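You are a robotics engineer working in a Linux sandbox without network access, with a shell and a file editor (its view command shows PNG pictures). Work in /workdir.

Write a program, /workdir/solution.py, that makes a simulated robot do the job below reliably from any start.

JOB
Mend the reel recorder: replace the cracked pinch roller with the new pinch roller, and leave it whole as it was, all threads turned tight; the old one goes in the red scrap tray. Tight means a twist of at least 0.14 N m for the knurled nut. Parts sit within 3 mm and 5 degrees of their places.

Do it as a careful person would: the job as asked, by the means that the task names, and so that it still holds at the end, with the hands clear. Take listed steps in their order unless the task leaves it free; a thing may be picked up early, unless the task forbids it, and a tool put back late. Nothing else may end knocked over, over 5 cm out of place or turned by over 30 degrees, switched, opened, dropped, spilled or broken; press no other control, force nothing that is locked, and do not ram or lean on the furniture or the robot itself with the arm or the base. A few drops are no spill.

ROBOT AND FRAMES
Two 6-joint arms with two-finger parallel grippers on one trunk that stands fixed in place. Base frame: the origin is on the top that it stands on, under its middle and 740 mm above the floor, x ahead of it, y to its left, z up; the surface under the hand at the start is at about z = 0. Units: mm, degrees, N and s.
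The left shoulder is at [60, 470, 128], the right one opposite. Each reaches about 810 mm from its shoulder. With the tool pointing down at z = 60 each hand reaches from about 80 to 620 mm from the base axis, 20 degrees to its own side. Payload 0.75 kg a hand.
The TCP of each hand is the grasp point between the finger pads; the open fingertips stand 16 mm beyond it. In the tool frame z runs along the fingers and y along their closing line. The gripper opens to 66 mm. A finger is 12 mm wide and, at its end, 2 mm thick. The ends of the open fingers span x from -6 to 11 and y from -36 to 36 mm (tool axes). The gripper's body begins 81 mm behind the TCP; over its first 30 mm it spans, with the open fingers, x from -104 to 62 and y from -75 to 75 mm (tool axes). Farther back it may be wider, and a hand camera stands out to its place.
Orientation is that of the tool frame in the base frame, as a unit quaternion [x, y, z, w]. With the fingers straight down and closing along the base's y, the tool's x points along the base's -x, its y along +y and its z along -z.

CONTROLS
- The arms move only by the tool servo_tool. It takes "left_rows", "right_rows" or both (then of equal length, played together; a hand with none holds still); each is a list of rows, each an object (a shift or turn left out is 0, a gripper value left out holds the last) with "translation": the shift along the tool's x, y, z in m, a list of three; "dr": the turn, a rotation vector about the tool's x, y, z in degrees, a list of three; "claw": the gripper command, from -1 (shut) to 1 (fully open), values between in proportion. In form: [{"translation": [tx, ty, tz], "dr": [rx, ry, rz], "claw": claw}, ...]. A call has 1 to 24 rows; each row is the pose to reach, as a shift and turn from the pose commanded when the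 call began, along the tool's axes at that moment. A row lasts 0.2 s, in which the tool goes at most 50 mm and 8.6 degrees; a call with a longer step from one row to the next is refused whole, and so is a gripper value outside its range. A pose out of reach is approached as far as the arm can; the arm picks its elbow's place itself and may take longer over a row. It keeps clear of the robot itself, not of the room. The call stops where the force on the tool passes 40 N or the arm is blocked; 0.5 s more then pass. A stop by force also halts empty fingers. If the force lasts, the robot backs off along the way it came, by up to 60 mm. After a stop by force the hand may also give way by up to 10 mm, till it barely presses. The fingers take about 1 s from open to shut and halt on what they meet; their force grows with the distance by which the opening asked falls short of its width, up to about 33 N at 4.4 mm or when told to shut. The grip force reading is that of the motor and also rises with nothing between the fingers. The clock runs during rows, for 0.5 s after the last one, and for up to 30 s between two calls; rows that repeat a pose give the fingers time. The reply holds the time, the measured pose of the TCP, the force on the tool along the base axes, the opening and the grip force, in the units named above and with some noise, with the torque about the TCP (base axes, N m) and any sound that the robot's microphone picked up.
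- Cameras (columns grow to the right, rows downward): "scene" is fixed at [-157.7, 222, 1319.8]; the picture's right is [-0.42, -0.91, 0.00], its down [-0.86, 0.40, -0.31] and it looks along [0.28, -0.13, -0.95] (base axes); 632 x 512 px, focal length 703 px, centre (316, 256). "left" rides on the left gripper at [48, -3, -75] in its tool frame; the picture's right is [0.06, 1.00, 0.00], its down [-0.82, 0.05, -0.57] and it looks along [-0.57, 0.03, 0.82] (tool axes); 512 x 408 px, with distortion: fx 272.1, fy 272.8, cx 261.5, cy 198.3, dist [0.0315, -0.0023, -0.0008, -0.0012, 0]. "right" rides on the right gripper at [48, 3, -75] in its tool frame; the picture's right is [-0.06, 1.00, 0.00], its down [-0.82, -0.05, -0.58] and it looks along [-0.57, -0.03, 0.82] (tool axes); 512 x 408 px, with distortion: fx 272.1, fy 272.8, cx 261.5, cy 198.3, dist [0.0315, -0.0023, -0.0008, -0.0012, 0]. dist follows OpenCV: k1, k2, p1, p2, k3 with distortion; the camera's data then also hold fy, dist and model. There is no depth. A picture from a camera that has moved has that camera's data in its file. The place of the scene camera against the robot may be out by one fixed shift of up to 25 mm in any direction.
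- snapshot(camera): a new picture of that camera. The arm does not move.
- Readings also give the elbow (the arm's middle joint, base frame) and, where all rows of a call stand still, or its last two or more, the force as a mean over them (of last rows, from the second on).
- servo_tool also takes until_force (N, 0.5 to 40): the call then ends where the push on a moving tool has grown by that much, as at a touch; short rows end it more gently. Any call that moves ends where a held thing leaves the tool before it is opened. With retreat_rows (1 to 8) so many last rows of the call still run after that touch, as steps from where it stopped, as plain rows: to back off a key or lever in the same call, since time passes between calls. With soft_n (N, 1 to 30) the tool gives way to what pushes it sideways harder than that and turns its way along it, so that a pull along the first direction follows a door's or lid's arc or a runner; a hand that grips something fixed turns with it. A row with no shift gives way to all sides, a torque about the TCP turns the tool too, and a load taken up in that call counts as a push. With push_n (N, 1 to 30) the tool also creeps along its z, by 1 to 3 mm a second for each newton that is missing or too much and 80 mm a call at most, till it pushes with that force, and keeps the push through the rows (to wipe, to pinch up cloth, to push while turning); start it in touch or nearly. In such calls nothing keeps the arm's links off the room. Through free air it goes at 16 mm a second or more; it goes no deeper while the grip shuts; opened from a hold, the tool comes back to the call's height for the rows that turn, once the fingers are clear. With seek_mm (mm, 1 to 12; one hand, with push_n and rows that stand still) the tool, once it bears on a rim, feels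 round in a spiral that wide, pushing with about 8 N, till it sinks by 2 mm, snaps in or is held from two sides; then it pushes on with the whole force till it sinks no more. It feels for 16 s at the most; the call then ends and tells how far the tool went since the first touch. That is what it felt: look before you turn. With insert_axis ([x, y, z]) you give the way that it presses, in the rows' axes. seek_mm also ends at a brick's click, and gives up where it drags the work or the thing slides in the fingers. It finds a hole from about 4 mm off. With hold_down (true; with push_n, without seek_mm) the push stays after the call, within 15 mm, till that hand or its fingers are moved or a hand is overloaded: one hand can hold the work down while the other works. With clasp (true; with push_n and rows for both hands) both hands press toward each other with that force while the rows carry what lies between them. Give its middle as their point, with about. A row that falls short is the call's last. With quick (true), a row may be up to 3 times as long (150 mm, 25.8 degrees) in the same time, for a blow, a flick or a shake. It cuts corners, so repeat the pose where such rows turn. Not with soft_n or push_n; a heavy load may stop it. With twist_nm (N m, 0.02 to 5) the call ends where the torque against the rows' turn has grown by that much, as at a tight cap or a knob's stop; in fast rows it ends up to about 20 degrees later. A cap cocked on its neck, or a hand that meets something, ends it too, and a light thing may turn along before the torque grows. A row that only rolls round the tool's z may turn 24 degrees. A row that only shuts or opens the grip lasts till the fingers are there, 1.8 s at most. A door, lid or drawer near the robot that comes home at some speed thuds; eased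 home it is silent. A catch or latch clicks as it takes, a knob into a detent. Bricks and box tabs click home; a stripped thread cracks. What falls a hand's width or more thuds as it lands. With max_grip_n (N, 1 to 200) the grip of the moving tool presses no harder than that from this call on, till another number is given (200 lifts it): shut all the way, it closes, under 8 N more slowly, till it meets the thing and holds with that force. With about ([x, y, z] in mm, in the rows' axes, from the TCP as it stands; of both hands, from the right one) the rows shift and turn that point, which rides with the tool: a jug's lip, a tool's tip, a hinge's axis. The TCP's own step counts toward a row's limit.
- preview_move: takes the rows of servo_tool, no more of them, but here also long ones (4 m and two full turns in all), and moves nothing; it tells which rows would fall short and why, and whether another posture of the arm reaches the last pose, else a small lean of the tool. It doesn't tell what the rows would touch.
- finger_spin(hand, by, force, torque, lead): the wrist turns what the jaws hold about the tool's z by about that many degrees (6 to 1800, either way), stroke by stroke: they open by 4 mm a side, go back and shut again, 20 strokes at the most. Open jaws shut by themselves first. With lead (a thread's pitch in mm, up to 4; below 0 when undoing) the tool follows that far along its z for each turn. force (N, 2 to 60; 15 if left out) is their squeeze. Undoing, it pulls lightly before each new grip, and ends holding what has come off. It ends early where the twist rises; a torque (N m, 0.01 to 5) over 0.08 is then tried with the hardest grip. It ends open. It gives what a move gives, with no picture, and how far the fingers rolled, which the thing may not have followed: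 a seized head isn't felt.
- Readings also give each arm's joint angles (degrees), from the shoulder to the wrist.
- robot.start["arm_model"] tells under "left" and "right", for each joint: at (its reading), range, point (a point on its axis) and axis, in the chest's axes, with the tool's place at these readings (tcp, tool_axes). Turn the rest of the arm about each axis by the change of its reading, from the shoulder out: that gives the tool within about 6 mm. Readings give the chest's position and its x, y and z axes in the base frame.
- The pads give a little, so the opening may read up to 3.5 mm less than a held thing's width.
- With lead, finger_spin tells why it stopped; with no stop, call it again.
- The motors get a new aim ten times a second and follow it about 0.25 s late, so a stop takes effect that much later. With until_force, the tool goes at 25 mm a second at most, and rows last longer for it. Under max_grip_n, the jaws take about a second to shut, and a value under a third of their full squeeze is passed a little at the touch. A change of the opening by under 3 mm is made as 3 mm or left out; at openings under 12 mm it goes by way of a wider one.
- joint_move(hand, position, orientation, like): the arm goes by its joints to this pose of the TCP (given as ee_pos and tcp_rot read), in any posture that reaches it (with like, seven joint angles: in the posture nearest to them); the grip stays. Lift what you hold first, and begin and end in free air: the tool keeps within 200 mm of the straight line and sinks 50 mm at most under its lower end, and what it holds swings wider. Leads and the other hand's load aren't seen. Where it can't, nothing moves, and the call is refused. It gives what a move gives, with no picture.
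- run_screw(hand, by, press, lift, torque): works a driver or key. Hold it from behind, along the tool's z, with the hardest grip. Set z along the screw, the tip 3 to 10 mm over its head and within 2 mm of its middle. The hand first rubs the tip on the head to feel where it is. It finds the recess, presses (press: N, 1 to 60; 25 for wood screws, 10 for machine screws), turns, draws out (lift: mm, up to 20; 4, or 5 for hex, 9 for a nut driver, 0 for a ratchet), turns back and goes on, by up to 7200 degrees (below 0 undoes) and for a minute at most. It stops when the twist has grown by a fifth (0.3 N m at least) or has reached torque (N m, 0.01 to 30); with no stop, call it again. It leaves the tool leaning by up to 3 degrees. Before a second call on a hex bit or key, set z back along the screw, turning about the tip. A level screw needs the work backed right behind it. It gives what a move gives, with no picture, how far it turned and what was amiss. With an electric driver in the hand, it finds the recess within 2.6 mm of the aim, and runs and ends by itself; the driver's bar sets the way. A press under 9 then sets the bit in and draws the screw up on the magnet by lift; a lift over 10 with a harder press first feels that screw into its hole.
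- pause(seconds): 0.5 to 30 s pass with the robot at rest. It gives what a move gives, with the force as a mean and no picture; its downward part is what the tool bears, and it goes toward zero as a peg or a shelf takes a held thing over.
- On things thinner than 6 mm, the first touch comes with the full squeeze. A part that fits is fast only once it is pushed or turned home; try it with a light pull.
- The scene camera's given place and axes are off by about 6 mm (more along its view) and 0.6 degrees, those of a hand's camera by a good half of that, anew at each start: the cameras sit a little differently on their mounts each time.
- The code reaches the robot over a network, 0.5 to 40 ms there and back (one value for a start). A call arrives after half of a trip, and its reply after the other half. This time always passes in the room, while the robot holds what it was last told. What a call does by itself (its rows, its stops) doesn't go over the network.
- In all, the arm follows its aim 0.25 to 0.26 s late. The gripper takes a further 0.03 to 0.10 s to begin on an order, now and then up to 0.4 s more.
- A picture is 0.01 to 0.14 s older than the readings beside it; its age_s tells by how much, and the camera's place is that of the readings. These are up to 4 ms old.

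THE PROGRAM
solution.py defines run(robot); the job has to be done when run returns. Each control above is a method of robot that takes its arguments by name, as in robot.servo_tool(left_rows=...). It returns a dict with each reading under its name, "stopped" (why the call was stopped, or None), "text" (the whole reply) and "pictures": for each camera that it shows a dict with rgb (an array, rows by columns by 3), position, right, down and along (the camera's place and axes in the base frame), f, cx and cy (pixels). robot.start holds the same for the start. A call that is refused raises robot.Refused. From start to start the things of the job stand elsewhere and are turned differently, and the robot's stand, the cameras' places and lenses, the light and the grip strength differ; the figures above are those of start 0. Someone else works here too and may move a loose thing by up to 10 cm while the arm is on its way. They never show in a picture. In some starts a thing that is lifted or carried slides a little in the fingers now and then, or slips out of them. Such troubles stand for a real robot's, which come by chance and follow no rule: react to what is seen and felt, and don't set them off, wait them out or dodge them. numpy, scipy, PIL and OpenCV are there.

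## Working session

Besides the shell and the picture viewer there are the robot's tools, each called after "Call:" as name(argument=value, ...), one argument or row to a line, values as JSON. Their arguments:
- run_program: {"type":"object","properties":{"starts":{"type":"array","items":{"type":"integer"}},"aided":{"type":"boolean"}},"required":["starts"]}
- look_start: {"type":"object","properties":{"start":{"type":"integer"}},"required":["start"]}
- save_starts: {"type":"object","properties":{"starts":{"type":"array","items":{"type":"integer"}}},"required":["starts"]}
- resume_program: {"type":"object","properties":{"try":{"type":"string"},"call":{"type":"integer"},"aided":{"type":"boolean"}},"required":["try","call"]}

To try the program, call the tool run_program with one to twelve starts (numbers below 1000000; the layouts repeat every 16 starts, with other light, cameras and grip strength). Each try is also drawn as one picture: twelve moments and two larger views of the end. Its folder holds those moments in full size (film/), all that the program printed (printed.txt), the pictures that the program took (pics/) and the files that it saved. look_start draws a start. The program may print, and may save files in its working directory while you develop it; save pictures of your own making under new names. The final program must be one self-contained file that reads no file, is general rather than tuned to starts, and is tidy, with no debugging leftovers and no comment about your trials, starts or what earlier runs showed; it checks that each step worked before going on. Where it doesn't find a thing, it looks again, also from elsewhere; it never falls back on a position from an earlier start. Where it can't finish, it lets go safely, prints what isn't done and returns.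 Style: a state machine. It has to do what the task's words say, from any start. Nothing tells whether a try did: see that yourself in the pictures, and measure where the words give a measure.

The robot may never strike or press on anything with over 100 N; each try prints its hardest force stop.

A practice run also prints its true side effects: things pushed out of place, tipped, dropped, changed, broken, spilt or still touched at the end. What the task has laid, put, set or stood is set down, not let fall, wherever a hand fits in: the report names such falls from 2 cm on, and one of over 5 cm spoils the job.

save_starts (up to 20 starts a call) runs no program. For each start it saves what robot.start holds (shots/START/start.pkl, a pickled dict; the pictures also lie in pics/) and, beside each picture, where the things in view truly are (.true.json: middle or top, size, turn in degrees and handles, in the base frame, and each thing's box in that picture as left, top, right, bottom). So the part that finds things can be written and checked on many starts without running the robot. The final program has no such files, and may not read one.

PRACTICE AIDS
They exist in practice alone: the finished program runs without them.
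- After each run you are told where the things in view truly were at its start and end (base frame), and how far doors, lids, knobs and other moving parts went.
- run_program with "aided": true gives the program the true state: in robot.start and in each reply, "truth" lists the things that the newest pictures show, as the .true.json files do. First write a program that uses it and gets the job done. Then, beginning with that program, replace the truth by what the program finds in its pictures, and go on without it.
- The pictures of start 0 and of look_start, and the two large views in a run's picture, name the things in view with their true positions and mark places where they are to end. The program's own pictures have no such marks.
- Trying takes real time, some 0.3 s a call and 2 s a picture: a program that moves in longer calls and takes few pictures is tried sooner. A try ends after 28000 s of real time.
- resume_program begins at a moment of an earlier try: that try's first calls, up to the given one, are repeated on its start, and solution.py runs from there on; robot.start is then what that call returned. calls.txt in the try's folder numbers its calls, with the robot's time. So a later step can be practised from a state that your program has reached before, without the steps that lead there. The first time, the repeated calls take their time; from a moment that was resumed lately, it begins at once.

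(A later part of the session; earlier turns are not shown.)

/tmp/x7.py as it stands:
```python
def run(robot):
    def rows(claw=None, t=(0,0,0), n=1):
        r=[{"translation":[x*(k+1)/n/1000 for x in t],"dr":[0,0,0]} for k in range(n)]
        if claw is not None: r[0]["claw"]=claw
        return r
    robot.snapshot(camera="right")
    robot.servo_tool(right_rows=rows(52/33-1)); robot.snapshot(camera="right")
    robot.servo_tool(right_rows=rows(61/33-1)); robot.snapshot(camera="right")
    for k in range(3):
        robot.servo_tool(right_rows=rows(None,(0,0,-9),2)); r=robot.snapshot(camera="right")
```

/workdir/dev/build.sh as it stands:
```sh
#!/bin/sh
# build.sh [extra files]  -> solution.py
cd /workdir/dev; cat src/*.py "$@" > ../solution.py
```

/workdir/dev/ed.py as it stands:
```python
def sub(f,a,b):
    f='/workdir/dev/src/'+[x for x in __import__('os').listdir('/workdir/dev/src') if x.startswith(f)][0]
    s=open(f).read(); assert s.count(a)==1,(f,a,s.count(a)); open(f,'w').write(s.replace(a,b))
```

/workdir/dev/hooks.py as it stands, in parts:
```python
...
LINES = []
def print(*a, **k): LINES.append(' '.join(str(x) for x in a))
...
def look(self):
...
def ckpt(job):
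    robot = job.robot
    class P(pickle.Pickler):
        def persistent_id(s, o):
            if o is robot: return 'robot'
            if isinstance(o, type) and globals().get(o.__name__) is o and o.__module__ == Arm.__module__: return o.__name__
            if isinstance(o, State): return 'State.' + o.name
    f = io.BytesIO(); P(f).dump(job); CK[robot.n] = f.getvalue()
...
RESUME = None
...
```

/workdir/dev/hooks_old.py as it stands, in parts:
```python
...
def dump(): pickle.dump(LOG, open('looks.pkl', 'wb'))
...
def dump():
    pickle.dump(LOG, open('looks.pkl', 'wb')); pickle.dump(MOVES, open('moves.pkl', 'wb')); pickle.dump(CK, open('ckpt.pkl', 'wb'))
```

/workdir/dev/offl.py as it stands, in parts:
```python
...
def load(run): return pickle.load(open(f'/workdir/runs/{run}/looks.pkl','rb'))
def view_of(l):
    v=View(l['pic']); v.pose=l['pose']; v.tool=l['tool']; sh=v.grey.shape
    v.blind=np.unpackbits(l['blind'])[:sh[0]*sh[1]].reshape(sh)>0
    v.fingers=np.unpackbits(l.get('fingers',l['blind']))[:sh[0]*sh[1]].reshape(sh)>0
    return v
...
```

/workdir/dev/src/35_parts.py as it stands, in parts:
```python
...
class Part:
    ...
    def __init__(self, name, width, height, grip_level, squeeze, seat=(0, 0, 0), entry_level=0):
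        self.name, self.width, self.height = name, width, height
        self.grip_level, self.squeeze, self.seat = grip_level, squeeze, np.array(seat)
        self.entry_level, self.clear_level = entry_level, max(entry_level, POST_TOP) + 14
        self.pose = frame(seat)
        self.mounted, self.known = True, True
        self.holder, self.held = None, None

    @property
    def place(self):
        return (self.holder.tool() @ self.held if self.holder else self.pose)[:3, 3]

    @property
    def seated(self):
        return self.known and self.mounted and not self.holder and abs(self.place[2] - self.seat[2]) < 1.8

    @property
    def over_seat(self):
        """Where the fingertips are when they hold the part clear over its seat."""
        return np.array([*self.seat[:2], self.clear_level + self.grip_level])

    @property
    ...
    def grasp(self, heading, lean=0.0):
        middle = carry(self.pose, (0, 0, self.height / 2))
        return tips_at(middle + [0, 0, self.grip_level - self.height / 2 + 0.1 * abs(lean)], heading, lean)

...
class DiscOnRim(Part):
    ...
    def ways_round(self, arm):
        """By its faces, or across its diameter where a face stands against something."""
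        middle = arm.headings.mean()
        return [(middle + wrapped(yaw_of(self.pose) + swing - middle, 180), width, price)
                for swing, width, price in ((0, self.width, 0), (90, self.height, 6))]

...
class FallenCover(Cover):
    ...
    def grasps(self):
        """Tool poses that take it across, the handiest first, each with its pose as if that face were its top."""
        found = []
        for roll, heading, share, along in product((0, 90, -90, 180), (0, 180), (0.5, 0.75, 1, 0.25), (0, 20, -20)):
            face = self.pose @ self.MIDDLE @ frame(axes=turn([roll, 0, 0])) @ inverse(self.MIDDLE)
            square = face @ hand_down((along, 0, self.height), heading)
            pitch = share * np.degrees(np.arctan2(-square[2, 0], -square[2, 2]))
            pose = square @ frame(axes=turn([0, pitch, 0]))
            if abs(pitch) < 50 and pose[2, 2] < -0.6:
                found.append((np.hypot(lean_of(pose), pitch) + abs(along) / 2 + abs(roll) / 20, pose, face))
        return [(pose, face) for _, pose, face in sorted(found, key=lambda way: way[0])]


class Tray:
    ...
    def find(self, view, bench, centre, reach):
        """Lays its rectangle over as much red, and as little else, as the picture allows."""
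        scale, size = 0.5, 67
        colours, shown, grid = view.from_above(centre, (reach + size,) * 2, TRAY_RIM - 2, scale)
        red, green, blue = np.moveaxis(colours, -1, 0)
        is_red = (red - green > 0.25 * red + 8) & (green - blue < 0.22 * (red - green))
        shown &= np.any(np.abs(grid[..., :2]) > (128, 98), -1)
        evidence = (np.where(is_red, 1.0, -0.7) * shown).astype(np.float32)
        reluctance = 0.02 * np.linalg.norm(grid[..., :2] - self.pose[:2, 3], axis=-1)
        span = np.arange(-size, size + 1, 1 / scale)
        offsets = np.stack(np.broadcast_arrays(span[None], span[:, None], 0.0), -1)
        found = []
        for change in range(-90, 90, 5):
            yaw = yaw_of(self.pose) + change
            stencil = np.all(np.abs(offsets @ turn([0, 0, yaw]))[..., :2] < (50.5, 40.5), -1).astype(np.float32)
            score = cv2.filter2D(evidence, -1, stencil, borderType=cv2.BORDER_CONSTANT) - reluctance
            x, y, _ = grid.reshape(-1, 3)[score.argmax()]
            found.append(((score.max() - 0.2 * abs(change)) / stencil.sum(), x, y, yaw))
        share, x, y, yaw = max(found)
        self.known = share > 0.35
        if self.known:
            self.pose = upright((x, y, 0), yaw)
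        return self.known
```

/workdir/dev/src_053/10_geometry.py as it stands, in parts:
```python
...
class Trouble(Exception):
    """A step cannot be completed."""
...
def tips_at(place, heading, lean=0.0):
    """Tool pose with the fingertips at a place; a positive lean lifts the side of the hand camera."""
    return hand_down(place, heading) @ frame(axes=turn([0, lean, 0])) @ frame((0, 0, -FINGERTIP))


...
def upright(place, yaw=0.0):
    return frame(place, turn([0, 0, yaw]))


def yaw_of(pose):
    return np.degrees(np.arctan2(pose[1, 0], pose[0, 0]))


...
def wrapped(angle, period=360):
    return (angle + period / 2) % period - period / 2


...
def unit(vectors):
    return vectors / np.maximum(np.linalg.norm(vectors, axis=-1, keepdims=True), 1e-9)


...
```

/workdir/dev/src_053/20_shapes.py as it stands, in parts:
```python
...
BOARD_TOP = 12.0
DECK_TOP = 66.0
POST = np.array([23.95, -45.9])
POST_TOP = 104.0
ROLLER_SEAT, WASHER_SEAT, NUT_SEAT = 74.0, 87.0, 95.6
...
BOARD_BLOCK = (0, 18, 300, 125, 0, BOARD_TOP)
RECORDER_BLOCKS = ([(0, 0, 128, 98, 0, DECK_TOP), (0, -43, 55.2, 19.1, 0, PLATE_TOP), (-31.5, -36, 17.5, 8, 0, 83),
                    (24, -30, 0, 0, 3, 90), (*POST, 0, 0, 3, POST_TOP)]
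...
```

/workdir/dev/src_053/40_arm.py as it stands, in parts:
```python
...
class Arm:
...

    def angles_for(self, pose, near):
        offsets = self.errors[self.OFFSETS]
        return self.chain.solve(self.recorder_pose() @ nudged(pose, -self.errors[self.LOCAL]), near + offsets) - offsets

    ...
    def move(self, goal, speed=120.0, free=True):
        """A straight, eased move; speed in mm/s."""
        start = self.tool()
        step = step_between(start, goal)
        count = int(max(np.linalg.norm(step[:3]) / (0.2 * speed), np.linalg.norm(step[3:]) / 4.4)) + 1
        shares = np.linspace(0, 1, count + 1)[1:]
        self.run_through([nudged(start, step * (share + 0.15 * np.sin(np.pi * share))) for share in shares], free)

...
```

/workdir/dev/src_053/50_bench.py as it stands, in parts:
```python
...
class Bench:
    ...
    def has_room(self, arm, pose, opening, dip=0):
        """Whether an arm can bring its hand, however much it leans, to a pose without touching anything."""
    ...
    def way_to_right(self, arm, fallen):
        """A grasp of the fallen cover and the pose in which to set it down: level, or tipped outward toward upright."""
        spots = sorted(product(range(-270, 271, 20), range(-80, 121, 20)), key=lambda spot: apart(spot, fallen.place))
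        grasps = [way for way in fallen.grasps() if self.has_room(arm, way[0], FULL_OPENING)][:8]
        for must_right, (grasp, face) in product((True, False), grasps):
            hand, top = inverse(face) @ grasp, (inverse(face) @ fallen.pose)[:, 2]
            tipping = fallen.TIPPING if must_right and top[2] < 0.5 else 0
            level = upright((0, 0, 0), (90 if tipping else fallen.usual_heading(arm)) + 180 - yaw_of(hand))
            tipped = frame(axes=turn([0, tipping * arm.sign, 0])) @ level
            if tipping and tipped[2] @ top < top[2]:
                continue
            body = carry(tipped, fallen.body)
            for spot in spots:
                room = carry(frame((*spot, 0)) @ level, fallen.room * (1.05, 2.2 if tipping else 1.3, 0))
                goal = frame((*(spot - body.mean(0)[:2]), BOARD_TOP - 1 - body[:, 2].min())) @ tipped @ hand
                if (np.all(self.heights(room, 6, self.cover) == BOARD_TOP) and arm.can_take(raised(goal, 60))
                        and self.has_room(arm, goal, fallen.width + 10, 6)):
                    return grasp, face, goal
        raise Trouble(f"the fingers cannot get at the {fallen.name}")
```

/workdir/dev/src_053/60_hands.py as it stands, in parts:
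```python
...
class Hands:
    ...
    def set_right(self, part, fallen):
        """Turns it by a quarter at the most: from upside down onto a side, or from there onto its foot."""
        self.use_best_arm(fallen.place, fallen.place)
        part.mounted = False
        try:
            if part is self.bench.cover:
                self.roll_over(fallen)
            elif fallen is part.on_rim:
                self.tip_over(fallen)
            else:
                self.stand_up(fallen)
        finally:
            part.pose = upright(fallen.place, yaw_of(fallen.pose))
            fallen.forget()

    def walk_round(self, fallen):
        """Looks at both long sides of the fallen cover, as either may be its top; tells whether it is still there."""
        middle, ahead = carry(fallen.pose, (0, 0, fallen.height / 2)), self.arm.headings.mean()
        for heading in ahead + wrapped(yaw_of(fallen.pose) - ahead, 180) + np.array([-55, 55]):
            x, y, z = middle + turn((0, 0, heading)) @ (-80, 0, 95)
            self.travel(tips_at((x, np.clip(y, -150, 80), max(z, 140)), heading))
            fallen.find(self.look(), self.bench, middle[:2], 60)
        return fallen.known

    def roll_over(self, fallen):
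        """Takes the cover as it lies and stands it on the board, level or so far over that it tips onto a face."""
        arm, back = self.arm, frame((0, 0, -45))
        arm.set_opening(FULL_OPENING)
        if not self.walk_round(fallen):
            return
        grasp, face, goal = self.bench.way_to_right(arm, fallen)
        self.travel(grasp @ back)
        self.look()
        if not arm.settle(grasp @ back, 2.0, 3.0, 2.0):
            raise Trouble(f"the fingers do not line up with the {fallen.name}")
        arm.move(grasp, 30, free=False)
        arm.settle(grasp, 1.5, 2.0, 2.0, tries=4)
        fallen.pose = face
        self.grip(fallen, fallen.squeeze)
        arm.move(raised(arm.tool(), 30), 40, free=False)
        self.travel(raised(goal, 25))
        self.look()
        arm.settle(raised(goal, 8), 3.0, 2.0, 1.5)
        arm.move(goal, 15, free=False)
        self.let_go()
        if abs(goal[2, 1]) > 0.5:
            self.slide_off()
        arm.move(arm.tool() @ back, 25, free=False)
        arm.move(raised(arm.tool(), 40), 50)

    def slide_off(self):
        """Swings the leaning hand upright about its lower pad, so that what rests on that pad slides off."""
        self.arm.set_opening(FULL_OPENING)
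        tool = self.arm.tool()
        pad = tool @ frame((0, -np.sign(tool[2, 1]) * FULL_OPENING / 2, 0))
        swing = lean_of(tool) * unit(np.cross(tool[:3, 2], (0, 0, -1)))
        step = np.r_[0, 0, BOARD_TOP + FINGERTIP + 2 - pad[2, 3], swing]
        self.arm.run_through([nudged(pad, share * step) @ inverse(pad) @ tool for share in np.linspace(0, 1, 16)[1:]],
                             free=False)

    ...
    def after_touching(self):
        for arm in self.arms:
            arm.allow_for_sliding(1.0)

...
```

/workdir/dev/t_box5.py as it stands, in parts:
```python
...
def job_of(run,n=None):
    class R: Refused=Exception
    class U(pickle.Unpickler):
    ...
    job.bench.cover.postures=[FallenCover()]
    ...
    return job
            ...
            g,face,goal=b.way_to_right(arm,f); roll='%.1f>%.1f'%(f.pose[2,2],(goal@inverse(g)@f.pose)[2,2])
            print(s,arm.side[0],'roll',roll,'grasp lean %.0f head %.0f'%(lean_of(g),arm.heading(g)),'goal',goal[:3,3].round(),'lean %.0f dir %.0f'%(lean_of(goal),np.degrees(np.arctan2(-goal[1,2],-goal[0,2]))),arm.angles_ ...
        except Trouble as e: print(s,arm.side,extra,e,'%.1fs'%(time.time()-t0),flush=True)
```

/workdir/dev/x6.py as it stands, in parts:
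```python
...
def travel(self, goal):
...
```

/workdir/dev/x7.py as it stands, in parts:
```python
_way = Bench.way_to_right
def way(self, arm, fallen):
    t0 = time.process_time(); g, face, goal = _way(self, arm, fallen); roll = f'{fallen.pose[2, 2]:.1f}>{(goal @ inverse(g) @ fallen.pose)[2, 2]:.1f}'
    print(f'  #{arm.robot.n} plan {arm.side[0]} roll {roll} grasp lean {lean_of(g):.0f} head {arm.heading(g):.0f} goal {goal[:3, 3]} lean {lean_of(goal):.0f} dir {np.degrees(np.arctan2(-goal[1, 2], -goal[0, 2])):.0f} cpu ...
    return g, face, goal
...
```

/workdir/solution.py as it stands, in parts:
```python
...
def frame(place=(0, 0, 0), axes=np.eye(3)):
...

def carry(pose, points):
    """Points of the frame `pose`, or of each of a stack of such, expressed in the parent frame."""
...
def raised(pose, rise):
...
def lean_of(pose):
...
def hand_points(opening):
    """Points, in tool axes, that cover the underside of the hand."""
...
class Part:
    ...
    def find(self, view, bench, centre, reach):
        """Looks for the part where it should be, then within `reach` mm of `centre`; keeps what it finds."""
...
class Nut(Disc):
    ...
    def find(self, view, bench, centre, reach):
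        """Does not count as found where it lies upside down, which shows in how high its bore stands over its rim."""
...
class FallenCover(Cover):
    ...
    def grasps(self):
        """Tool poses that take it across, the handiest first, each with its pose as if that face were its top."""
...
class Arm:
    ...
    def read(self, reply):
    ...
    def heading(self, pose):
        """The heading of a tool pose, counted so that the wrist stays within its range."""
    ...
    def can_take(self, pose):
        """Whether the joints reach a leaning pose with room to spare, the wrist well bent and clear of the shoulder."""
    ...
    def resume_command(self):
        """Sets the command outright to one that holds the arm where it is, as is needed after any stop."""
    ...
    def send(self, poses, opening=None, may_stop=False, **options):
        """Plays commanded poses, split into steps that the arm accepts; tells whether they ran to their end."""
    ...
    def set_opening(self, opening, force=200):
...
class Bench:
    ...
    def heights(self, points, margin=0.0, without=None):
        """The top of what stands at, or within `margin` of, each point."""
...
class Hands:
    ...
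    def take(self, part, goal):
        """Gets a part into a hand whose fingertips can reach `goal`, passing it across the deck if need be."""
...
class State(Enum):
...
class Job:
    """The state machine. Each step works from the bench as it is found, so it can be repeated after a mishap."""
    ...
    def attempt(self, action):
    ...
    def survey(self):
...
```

```bash
cd /workdir/dev; cat > x8.py <<'EOF'

# dev: go on from a clean try just after the cover has slipped out
DETAIL = False
_run = run
def run(robot):
    now = robot.start
    robot.start = pickle.load(open(f'/workdir/shots/{START}/start.pkl', 'rb'))
    def after_slip(job):
        hands, cover = job.hands, job.bench.cover
        reply = job.robot.pause(seconds=0.5)
        for arm in hands.arms: arm.read(reply); arm.command = arm.last_look = arm.reading
        arm = hands.arms[0]; arm.resume_command(); arm.set_opening(66)
        arm.send([raised(arm.command, 90)])
        cover.mounted = cover.known = False; cover.pose = frame((*LAST, 100))
        job.survey(); job.state = State.REMOVE_COVER; ckpt(job); builtins.print('ckpt', job.robot.n)
        go_on(job)
    Job.run = go_on if RESUME else after_slip
    _run(robot)
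def go_on(job):
    hands, cover, troubles = job.hands, job.bench.cover, 0
    while not cover.holder and troubles < TROUBLES:
        try: hands.take(cover, cover.over_seat)
        except Trouble as e: print('Trouble', e); troubles += 1; ckpt(job); job.attempt(job.recover)
    builtins.print('held', bool(cover.holder), [l.split('roll ')[1].split()[0] for l in LINES if ' plan ' in l])
EOF
echo "START, LAST, TROUBLES = 84, (130, 30), 1" > /tmp/cfg.py; ./build.sh hooks.py x7.py x8.py /tmp/cfg.py
```

```text
(no output)
```

Call:
resume_program(
  try="053_start84",
  call=45,
  aided=true,
)

```text
start 84: the program ran to its end; ended at 176 s after 46 calls; force stops 0; side effects: none; picture: runs/055_start84/film.png
truly, at the start (base frame, mm): reel recorder middle [252.0, -26.0, 58.0], turned -88.0 degrees; new pinch roller middle [189.0, 162.0, 19.0], turned -88.0 degrees; head cover middle [209.0, -28.0, 90.0], turned -88.0 degrees; red scrap tray top [218.0, -248.0, 16.0], turned -88.0 degrees; red scrap tray middle [218.0, -248.0, 22.0], turned -88.0 degrees; recorder leaflet middle [534.0, 170.0, 133.0], turned -87.0 degrees; recorder project board middle [270.0, -26.0, 6.0], turned -88.0 degrees
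truly, at the end (base frame, mm): reel recorder middle [252.0, -26.0, 58.0], turned -88.0 degrees; new pinch roller middle [189.0, 162.0, 19.0], turned -88.0 degrees; dust washer middle [207.0, -52.0, 91.0], turned -88.0 degrees; knurled nut middle [207.0, -52.0, 101.0], turned -88.0 degrees; head cover middle [243.0, -182.0, 52.0], turned 2.0 degrees; cracked pinch roller middle [207.0, -52.0, 81.0], turned -88.0 degrees; red scrap tray top [218.0, -248.0, 16.0], turned -88.0 degrees; red scrap tray middle [218.0, -248.0, 22.0], turned -88.0 degrees; recorder project board middle [270.0, -26.0, 6.0], turned -88.0 degrees; orange t-shirt middle [420.0, 544.0, 39.0], its own corners (two of the hem, then the upper outer ends) [[416.0, 463.0, 6.0], [397.0, 539.0, 5.0], [518.0, 560.0, 5.0], [347.0, 483.0, 7.0]], the middle of its top edge [473.0, 636.0, 6.0], 17% lying open; wash tub middle [430.0, 535.0, 43.0], turned -90.0 degrees; recorder leaflet middle [534.0, 170.0, 133.0], turned -87.0 degrees
ckpt 30
held False []
Trouble the fingers cannot get at the head cover
```

```bash
cd /workdir; cp dev/final_053.py solution.py; grep -E "box|tray" runs/055_start84/log.txt | cut -c1-170 | tail -5; cd dev; cat > t_box6.py <<'EOF'
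from t_box5 import *
job=job_of('055_start84'); b=job.bench; f=b.cover.postures[0]; arm=job.hands.arms[0]
L=load('055_start84')[-5:]; c=np.array([156.,-10]); f.views=[(view_of(l),c) for l in L[:-1]]; f.find(view_of(L[-1]),b,c,60)
pickle.dump(f.pose,open('/tmp/p84.pkl','wb'))
print((f.pose@f.MIDDLE)[:3,3],Rotation.from_matrix(f.pose[:3,:3]).as_euler('xyz',degrees=True)); print(carry(f.pose@f.MIDDLE,f.CORNERS).round())
for pose,face in f.grasps()[:36:3]:
    P=carry(pose,hand_points(66)); g=P[:,2]-b.heights(P,2,b.cover)
    print(pose[:3,3].round(),'lean %.0f head %.0f'%(lean_of(pose),arm.heading(pose)),pose[:3,2],'gap %.1f'%g.min(),P[g.argmin()].round(),arm.can_take(pose))
EOF
python3 t_box6.py
```

```text
  #36 box False at [  0.  -43.   89.3] ang [0. 0. 0.] true (array([155.6, -14.4,  52. ]), 76, 90.0)
  #38 box False at [  0.  -43.   89.3] ang [0. 0. 0.] true (array([155.6, -14.4,  52. ]), 76, 90.0)
  #40 box True at [151.2 -13.4  50.5] ang [-90.7  -0.2 -89.5] true (array([155.6, -14.4,  52. ]), 76, 90.0)
  #43 box True at [155.9 -15.7  53.5] ang [68.   1.8 88.8] true (array([155.6, -14.4,  52. ]), 76, 90.0)
  #45 box True at [156.9 -13.8  51.9] ang [-69.7   1.3 -89.4] true (array([155.6, -14.4,  52. ]), 76, 90.0)
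[156.69 -13.6   52.5 ] [-69.41   1.38 -89.68]
[[128.  44.  67.]
 [169.  44.  83.]
 [143.  45.  25.]
 [185.  45.  41.]
 [128. -72.  64.]
 [170. -72.  80.]
 [144. -71.  22.]
 [186. -71.  38.]]
[148. -14.  75.] lean 21 head 270 [ 0.35  0.01 -0.94] gap -18.6 [121. -16.  47.] True
[148. -14.  75.] lean 21 head 90 [ 0.35  0.02 -0.94] gap -18.7 [121. -22.  47.] True
[148. -14.  75.] lean 21 head 270 [ 0.35 -0.   -0.94] gap -18.6 [121. -16.  47.] True
[148.   6.  75.] lean 21 head 270 [ 0.35  0.01 -0.94] gap -21.0 [112.  17.  57.] True
[148. -34.  74.] lean 21 head 270 [ 0.35  0.02 -0.94] gap -19.1 [121. -36.  47.] True
[148.   6.  75.] lean 21 head 90 [ 0.35  0.02 -0.94] gap -21.0 [112.  12.  57.] True
[148. -34.  74.] lean 21 head 90 [ 0.35  0.01 -0.94] gap -19.1 [121. -42.  47.] True
[148.   6.  75.] lean 21 head 270 [ 0.35 -0.   -0.94] gap -21.1 [112.  17.  57.] True
```

```bash
cd /workdir/dev; python3 - <<'EOF'
from ed import sub
sub('35', '''        for roll, heading, share, along in product((0, 90, -90, 180), (0, 180), (0.5, 0.75, 1, 0.25), (0, 20, -20)):
''', '''        for roll, heading, share, along in product(range(-90, 181, 90), (0, 180), (0.25, 0.5, 0.75, 1),
                                                   range(-44, 45, 22)):
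''')
sub('50', '''                    return grasp, face, goal
        raise Trouble(f"the fingers cannot get at the {fallen.name}")
''', '''                    return grasp, face, goal
        return None
''')
sub('60', '''        grasp, face, goal = self.bench.way_to_right(arm, fallen)
        self.travel(grasp @ back)
''', '''        way = self.bench.way_to_right(arm, fallen)
        if way is None:
            self.push_clear(fallen)
            return
        grasp, face, goal = way
        self.travel(grasp @ back)
''')
sub('60', '''    def slide_off(self):''', '''    def push_clear(self, fallen):
        """Slides the cover along the recorder's wall with the shut fingers, until an end stands out past a corner."""
        arm, middle, half_length = self.arm, fallen.middle, fallen.HALF[0]
        axis = unit(fallen.pose[:3, 0] * (1, 1, 0))
        way = max((axis, -axis), key=lambda way: way[1] + way[0] * np.sign(middle[0]))
        distance = np.abs(way[:2]) @ CASE + 45 - half_length - middle @ way
        track = middle + np.outer(np.linspace(-28, distance - 12, 12) - half_length, way)
        track[:, 2] = max(self.bench.heights(track, 6, self.bench.cover).max() + 8, BOARD_TOP + 20)
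        poses = [tips_at(point, arm.along(fallen.pose)) for point in track]
        if distance < 10 or not all(self.bench.has_room(arm, pose, 0) for pose in poses):
            raise Trouble(f"the fingers cannot get at the {fallen.name}")
        arm.set_opening(0)
        self.travel(raised(poses[0], 70))
        self.look()
        for pose, speed in ((poses[0], 40), (poses[-1], 25), (raised(poses[-3], 70), 50)):
            arm.move(pose, speed, free=False)
        fallen.pose = frame(distance * way) @ fallen.pose
        self.after_touching()

    def slide_off(self):''')
sub('60', '''        middle, ahead = carry(fallen.pose, (0, 0, fallen.height / 2)), self.arm.headings.mean()
        for heading in ahead + wrapped(yaw_of(fallen.pose) - ahead, 180) + np.array([-55, 55]):
''', '''        middle = fallen.middle
        for heading in self.arm.along(fallen.pose) + np.array([-55, 55]):
''')
sub('40', '''    def angles_for(self, pose, near):''', '''    def along(self, pose):
        """Of the two headings along the x of a pose, the one that is easier on the wrist."""
        middle = self.headings.mean()
        return middle + wrapped(yaw_of(pose) - middle, 180)

    def angles_for(self, pose, near):''')
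sub('35', '''    @property
    def seated(self):''', '''    @property
    def middle(self):
        return carry(self.pose, (0, 0, self.height / 2))

    @property
    def seated(self):''')
sub('35', '''        middle = carry(self.pose, (0, 0, self.height / 2))
        return tips_at(middle + [0, 0, self.grip_level''', '''        return tips_at(self.middle + [0, 0, self.grip_level''')
sub('35', '''        middle = arm.headings.mean()
        return [(middle + wrapped(yaw_of(self.pose) + swing - middle, 180), width, price)
''', '''        return [(arm.along(self.pose @ upright((0, 0, 0), swing)), width, price)
''')
sub('20', "RECORDER_BLOCKS = ([(0, 0, 128, 98, 0, DECK_TOP),", "RECORDER_BLOCKS = ([(0, 0, *CASE, 0, DECK_TOP),")
sub('20', "DECK_TOP = 66.0\n", "DECK_TOP = 66.0\nCASE = (128.0, 98.0)  # half the length and half the depth of the recorder\n")
sub('35', "> (128, 98), -1)", "> CASE, -1)")
sub('60', "            part.pose = upright(fallen.place, yaw_of(fallen.pose))", "            part.pose = upright(fallen.place, yaw_of(fallen.pose))") if 0 else None
s=open('x7.py').read()
s=s.replace("t0 = time.process_time(); g, face, goal = _way(self, arm, fallen);", "t0 = time.process_time(); w = _way(self, arm, fallen)\n    if w is None: print(f'  #{arm.robot.n} plan r roll push'); return None\n    g, face, goal = w;")
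open('x7.py','w').write(s)
s=open('x6.py').read()
s=s.replace("t0 = time.process_time(); g, face, goal = _way(self, arm, fallen);", "t0 = time.process_time(); w = _way(self, arm, fallen)\n    if w is None: print(f'  #{arm.robot.n} plan r roll push'); return None\n    g, face, goal = w;")
open('x6.py','w').write(s)
EOF
grep -n "128\b" src/*.py; echo "START, LAST, TROUBLES = 84, (130, 30), 2" > /tmp/cfg.py; ./build.sh hooks.py x7.py x8.py /tmp/cfg.py
```

```text
src/20_shapes.py:8:CASE = (128.0, 98.0)  # half the length and half the depth of the recorder
```

Call:
resume_program(
  try="053_start84",
  call=45,
  aided=true,
)

```text
start 84: the program ran to its end; ended at 274 s after 98 calls; force stops 0; side effects: tr cover is still touched; picture: runs/056_start84/film.png
truly, at the start (base frame, mm): reel recorder middle [252.0, -26.0, 58.0], turned -88.0 degrees; new pinch roller middle [189.0, 162.0, 19.0], turned -88.0 degrees; head cover middle [209.0, -28.0, 90.0], turned -88.0 degrees; red scrap tray top [218.0, -248.0, 16.0], turned -88.0 degrees; red scrap tray middle [218.0, -248.0, 22.0], turned -88.0 degrees; recorder leaflet middle [534.0, 170.0, 133.0], turned -87.0 degrees; recorder project board middle [270.0, -26.0, 6.0], turned -88.0 degrees
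truly, at the end (base frame, mm): reel recorder middle [252.0, -26.0, 58.0], turned -88.0 degrees; new pinch roller middle [189.0, 162.0, 19.0], turned -88.0 degrees; knurled nut middle [207.0, -52.0, 101.0], turned -88.0 degrees; head cover middle [337.0, -228.0, 51.0], turned -179.0 degrees; cracked pinch roller middle [207.0, -52.0, 81.0], turned -88.0 degrees; red scrap tray top [218.0, -248.0, 16.0], turned -88.0 degrees; red scrap tray middle [218.0, -248.0, 22.0], turned -88.0 degrees; recorder project board middle [270.0, -26.0, 6.0], turned -88.0 degrees; orange t-shirt middle [420.0, 544.0, 39.0], its own corners (two of the hem, then the upper outer ends) [[416.0, 463.0, 6.0], [397.0, 539.0, 5.0], [518.0, 560.0, 5.0], [347.0, 483.0, 7.0]], the middle of its top edge [473.0, 636.0, 6.0], 17% lying open; wash tub middle [430.0, 535.0, 43.0], turned -90.0 degrees; recorder leaflet middle [534.0, 170.0, 133.0], turned -87.0 degrees
ckpt 30
held True ['push', '-0.0>0.9']
```

```bash
cd /workdir; grep -n joint_move runs/042_start75/calls.txt; sed -n 176,192p runs/053_start82/calls.txt | tr '\n' ';'; echo; sed -n '660,668p;712,718p' runs/053_start82/calls.txt | tr '\n' ';'; ls runs/053_start82/pics | grep png | sed -n '1,200p' | tr '\n' ' ' | cut -c1-1600; cd dev; echo "START, LAST, TROUBLES = 75, (130, 30), 2" > /tmp/cfg.py; ./build.sh hooks.py x7.py x8.py /tmp/cfg.py
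```

```text
1:1 0.8 s joint_move
2:2 1.5 s joint_move
43:43 67.2 s joint_move
176 243.2 s snapshot;177 244.6 s servo_tool;178 245.7 s servo_tool;179 245.7 s snapshot;180 247.3 s servo_tool;181 248.5 s servo_tool;182 249.6 s servo_tool;183 250.8 s servo_tool;184 250.8 s snapshot;185 251.6 s servo_tool;186 252.4 s servo_tool;187 253.2 s joint_move;188 254.1 s servo_tool;189 254.9 s servo_tool;190 256.8 s servo_tool;191 258.0 s servo_tool;192 258.7 s servo_tool;
660 799.9 s snapshot;661 801.1 s servo_tool;662 802.3 s servo_tool;663 803.3 s servo_tool;664 806.1 s servo_tool;665 806.9 s joint_move;666 807.8 s servo_tool;667 808.8 s servo_tool;668 810.5 s servo_tool;712 852.8 s servo_tool;713 853.9 s servo_tool;714 854.0 s snapshot;715 855.8 s servo_tool;716 856.5 s joint_move;717 857.5 s servo_tool;718 859.0 s servo_tool;000_left.png 000_right.png 000_scene.png 003_scene.png 007_left.png 009_left.png 012_left.png 014_left.png 017_left.png 022_right.png 025_right.png 027_right.png 030_right.png 032_right.png 036_right.png 039_right.png 043_right.png 051_right.png 056_right.png 063_right.png 068_right.png 070_right.png 074_right.png 082_right.png 092_right.png 104_right.png 115_right.png 125_right.png 134_right.png 142_right.png 153_right.png 165_right.png 176_right.png 186_right.png 193_right.png 196_right.png 203_right.png 207_right.png 210_right.png 216_right.png 225_right.png 228_right.png 230_right.png 234_right.png 239_right.png 242_right.png 249_right.png 253_right.png 256_right.png 259_right.png 267_right.png 269_right.png 271_right.png 277_right.png 283_left.png 287_left.png 288_left.png 303_left.png 318_left.png 328_left.png 329_left.png 342_left.png 357_left.png 367_left.png 368_left.png 380_left.png 395_left.png 405_left.png 406_left.png 410_left.png 425_left.png 435_left.png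 436_left.png 439_left.png 454_left.png 464_left.png 465_left.png 476_left.png 490_left.png 501_left.png 502_left.png 504_left.png 506_left.png 509_left.png 513_left.png 519_left.png 534_left.png 536_left.png 539_left.png 558_left.png 562_left.png 568_right.png 571_right.png 572_right.png 574_right.png 576_right.png 579_right.png 583_right.png 585_right.png 596_right.png 600_right.png 605_right.png 606_right.png 608_right.png 610_right.png 613_right.png 617_right.png 620_right.png 624_right.png 633_right.png 640_right.png 650_right.png 658_right.png 667_right.png 675_right.png 682_right.png 692_right.png 699_r
```

Call:
resume_program(
  try="042_start75",
  call=43,
  aided=true,
)

```text
start 75: the program ran to its end; ended at 201 s after 75 calls; force stops 0; side effects: tr cover is still touched; picture: runs/057_start75/film.png
truly, at the start (base frame, mm): reel recorder middle [293.0, -27.0, 58.0], turned -96.0 degrees; new pinch roller middle [257.0, 169.0, 19.0], turned -96.0 degrees; head cover middle [250.0, -22.0, 90.0], turned -96.0 degrees; red scrap tray top [226.0, -240.0, 16.0], turned -96.0 degrees; red scrap tray middle [226.0, -240.0, 22.0], turned -96.0 degrees; recorder project board middle [311.0, -28.0, 6.0], turned -96.0 degrees; recorder leaflet middle [588.0, 27.0, 133.0], turned -89.0 degrees
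truly, at the end (base frame, mm): reel recorder middle [293.0, -26.0, 58.0], turned -96.0 degrees; new pinch roller middle [257.0, 169.0, 19.0], turned -96.0 degrees; knurled nut middle [244.0, -45.0, 101.0], turned -96.0 degrees; head cover middle [310.0, -242.0, 50.0], turned 84.0 degrees; cracked pinch roller middle [245.0, -45.0, 81.0], turned -96.0 degrees; red scrap tray top [225.0, -241.0, 16.0], turned -95.0 degrees; red scrap tray middle [225.0, -241.0, 22.0], turned -95.0 degrees; recorder project board middle [311.0, -28.0, 6.0], turned -96.0 degrees; orange t-shirt middle [470.0, 494.0, 39.0], its own corners (two of the hem, then the upper outer ends) [[465.0, 413.0, 6.0], [447.0, 489.0, 5.0], [568.0, 510.0, 5.0], [397.0, 433.0, 7.0]], the middle of its top edge [523.0, 586.0, 6.0], 17% lying open; wash tub middle [480.0, 485.0, 43.0], turned -90.0 degrees; recorder leaflet middle [588.0, 27.0, 133.0], turned -89.0 degrees
ckpt 30
held True ['0.7>1.0']
```

```bash
cd /workdir; ls; ls dev; ls dev/src; wc -l dev/src/*; cat dev/build.sh
```

```text
dev
pics
runs
shots
solution.py
start0
v
A.pkl
A2.pkl
A3.pkl
__pycache__
ba.py
ba.txt
ba2.py
ba3.py
build.sh
chaos.py
common.py
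crop.py
crops.py
e1.py
e10.py
e11.py
e12.py
e13.py
e14.py
e15.py
e16.py
e2.py
e3.py
e4.py
e5.py
e6.py
e7.py
e8.py
e9.py
ed.py
final_038.py
final_040.py
final_042.py
final_053.py
fing.py
geo.py
hooks.py
hooks_old.py
kin.py
kinlib.py
lib0.py
lk.py
m1.py
mont.py
offl.py
src
src_025
src_026
src_035
src_037
src_042
src_053
src_old
stack.py
summ.py
t_213.py
t_box0.py
t_box1.py
t_box2.py
t_box3.py
t_box4.py
t_box5.py
t_box6.py
t_col.py
t_cover.py
t_cover2.py
t_crowd.py
t_disc.py
t_flip.py
t_hand.py
t_inv.py
t_lag.py
t_nut.py
t_nut2.py
t_plate.py
t_reach.py
t_rec.py
t_rim.py
t_rim2.py
t_rim3.py
t_rim4.py
t_roll.py
t_scene.py
t_stiff.py
upg.py
x1.py
x2.py
x3.py
x4.py
x5.py
x6.py
x7.py
x8.py
00_head.py
10_geometry.py
20_shapes.py
30_vision.py
35_parts.py
40_arm.py
50_bench.py
60_hands.py
70_job.py
    11 dev/src/00_head.py
   128 dev/src/10_geometry.py
    77 dev/src/20_shapes.py
   216 dev/src/30_vision.py
   497 dev/src/35_parts.py
   364 dev/src/40_arm.py
   134 dev/src/50_bench.py
   453 dev/src/60_hands.py
   218 dev/src/70_job.py
  2098 total
#!/bin/sh
# build.sh [extra files]  -> solution.py
cd /workdir/dev; cat src/*.py "$@" > ../solution.py
```

```bash
cd /workdir; ls runs | tail -20; sed -n 170,195p runs/053_start82/calls.txt | cut -c1-260; cat runs/053_start82/printed.txt
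```

```text
051_start2
051_start28
051_start6
051_start9
052_start75
053_start80
053_start81
053_start82
053_start83
053_start84
053_start85
053_start86
053_start87
053_start88
053_start89
053_start90
053_start91
055_start84
056_start84
057_start75
170 236.9 s servo_tool
171 238.1 s servo_tool
172 238.1 s snapshot
173 239.0 s servo_tool
174 240.4 s servo_tool
175 243.1 s servo_tool
176 243.2 s snapshot
177 244.6 s servo_tool
178 245.7 s servo_tool
179 245.7 s snapshot
180 247.3 s servo_tool
181 248.5 s servo_tool
182 249.6 s servo_tool
183 250.8 s servo_tool
184 250.8 s snapshot
185 251.6 s servo_tool
186 252.4 s servo_tool
187 253.2 s joint_move
188 254.1 s servo_tool
189 254.9 s servo_tool
190 256.8 s servo_tool
191 258.0 s servo_tool
192 258.7 s servo_tool
193 258.7 s snapshot
194 259.6 s servo_tool
195 260.7 s servo_tool
Trouble in the step 'lift off the dust washer': the right arm was stopped (stopped in row 2 (right hand): the force on the tool passed its limit at 40 N (the readings are from after the stop); the commanded pose is now the measured one).
The knurled nut is turned tight, with 0.31 N m.
Trouble in the step 'snap the head cover home': the right arm was stopped (stopped in row 4 (right hand): the held thing left the tool; the commanded pose is now the measured one).
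The recorder is mended.
```

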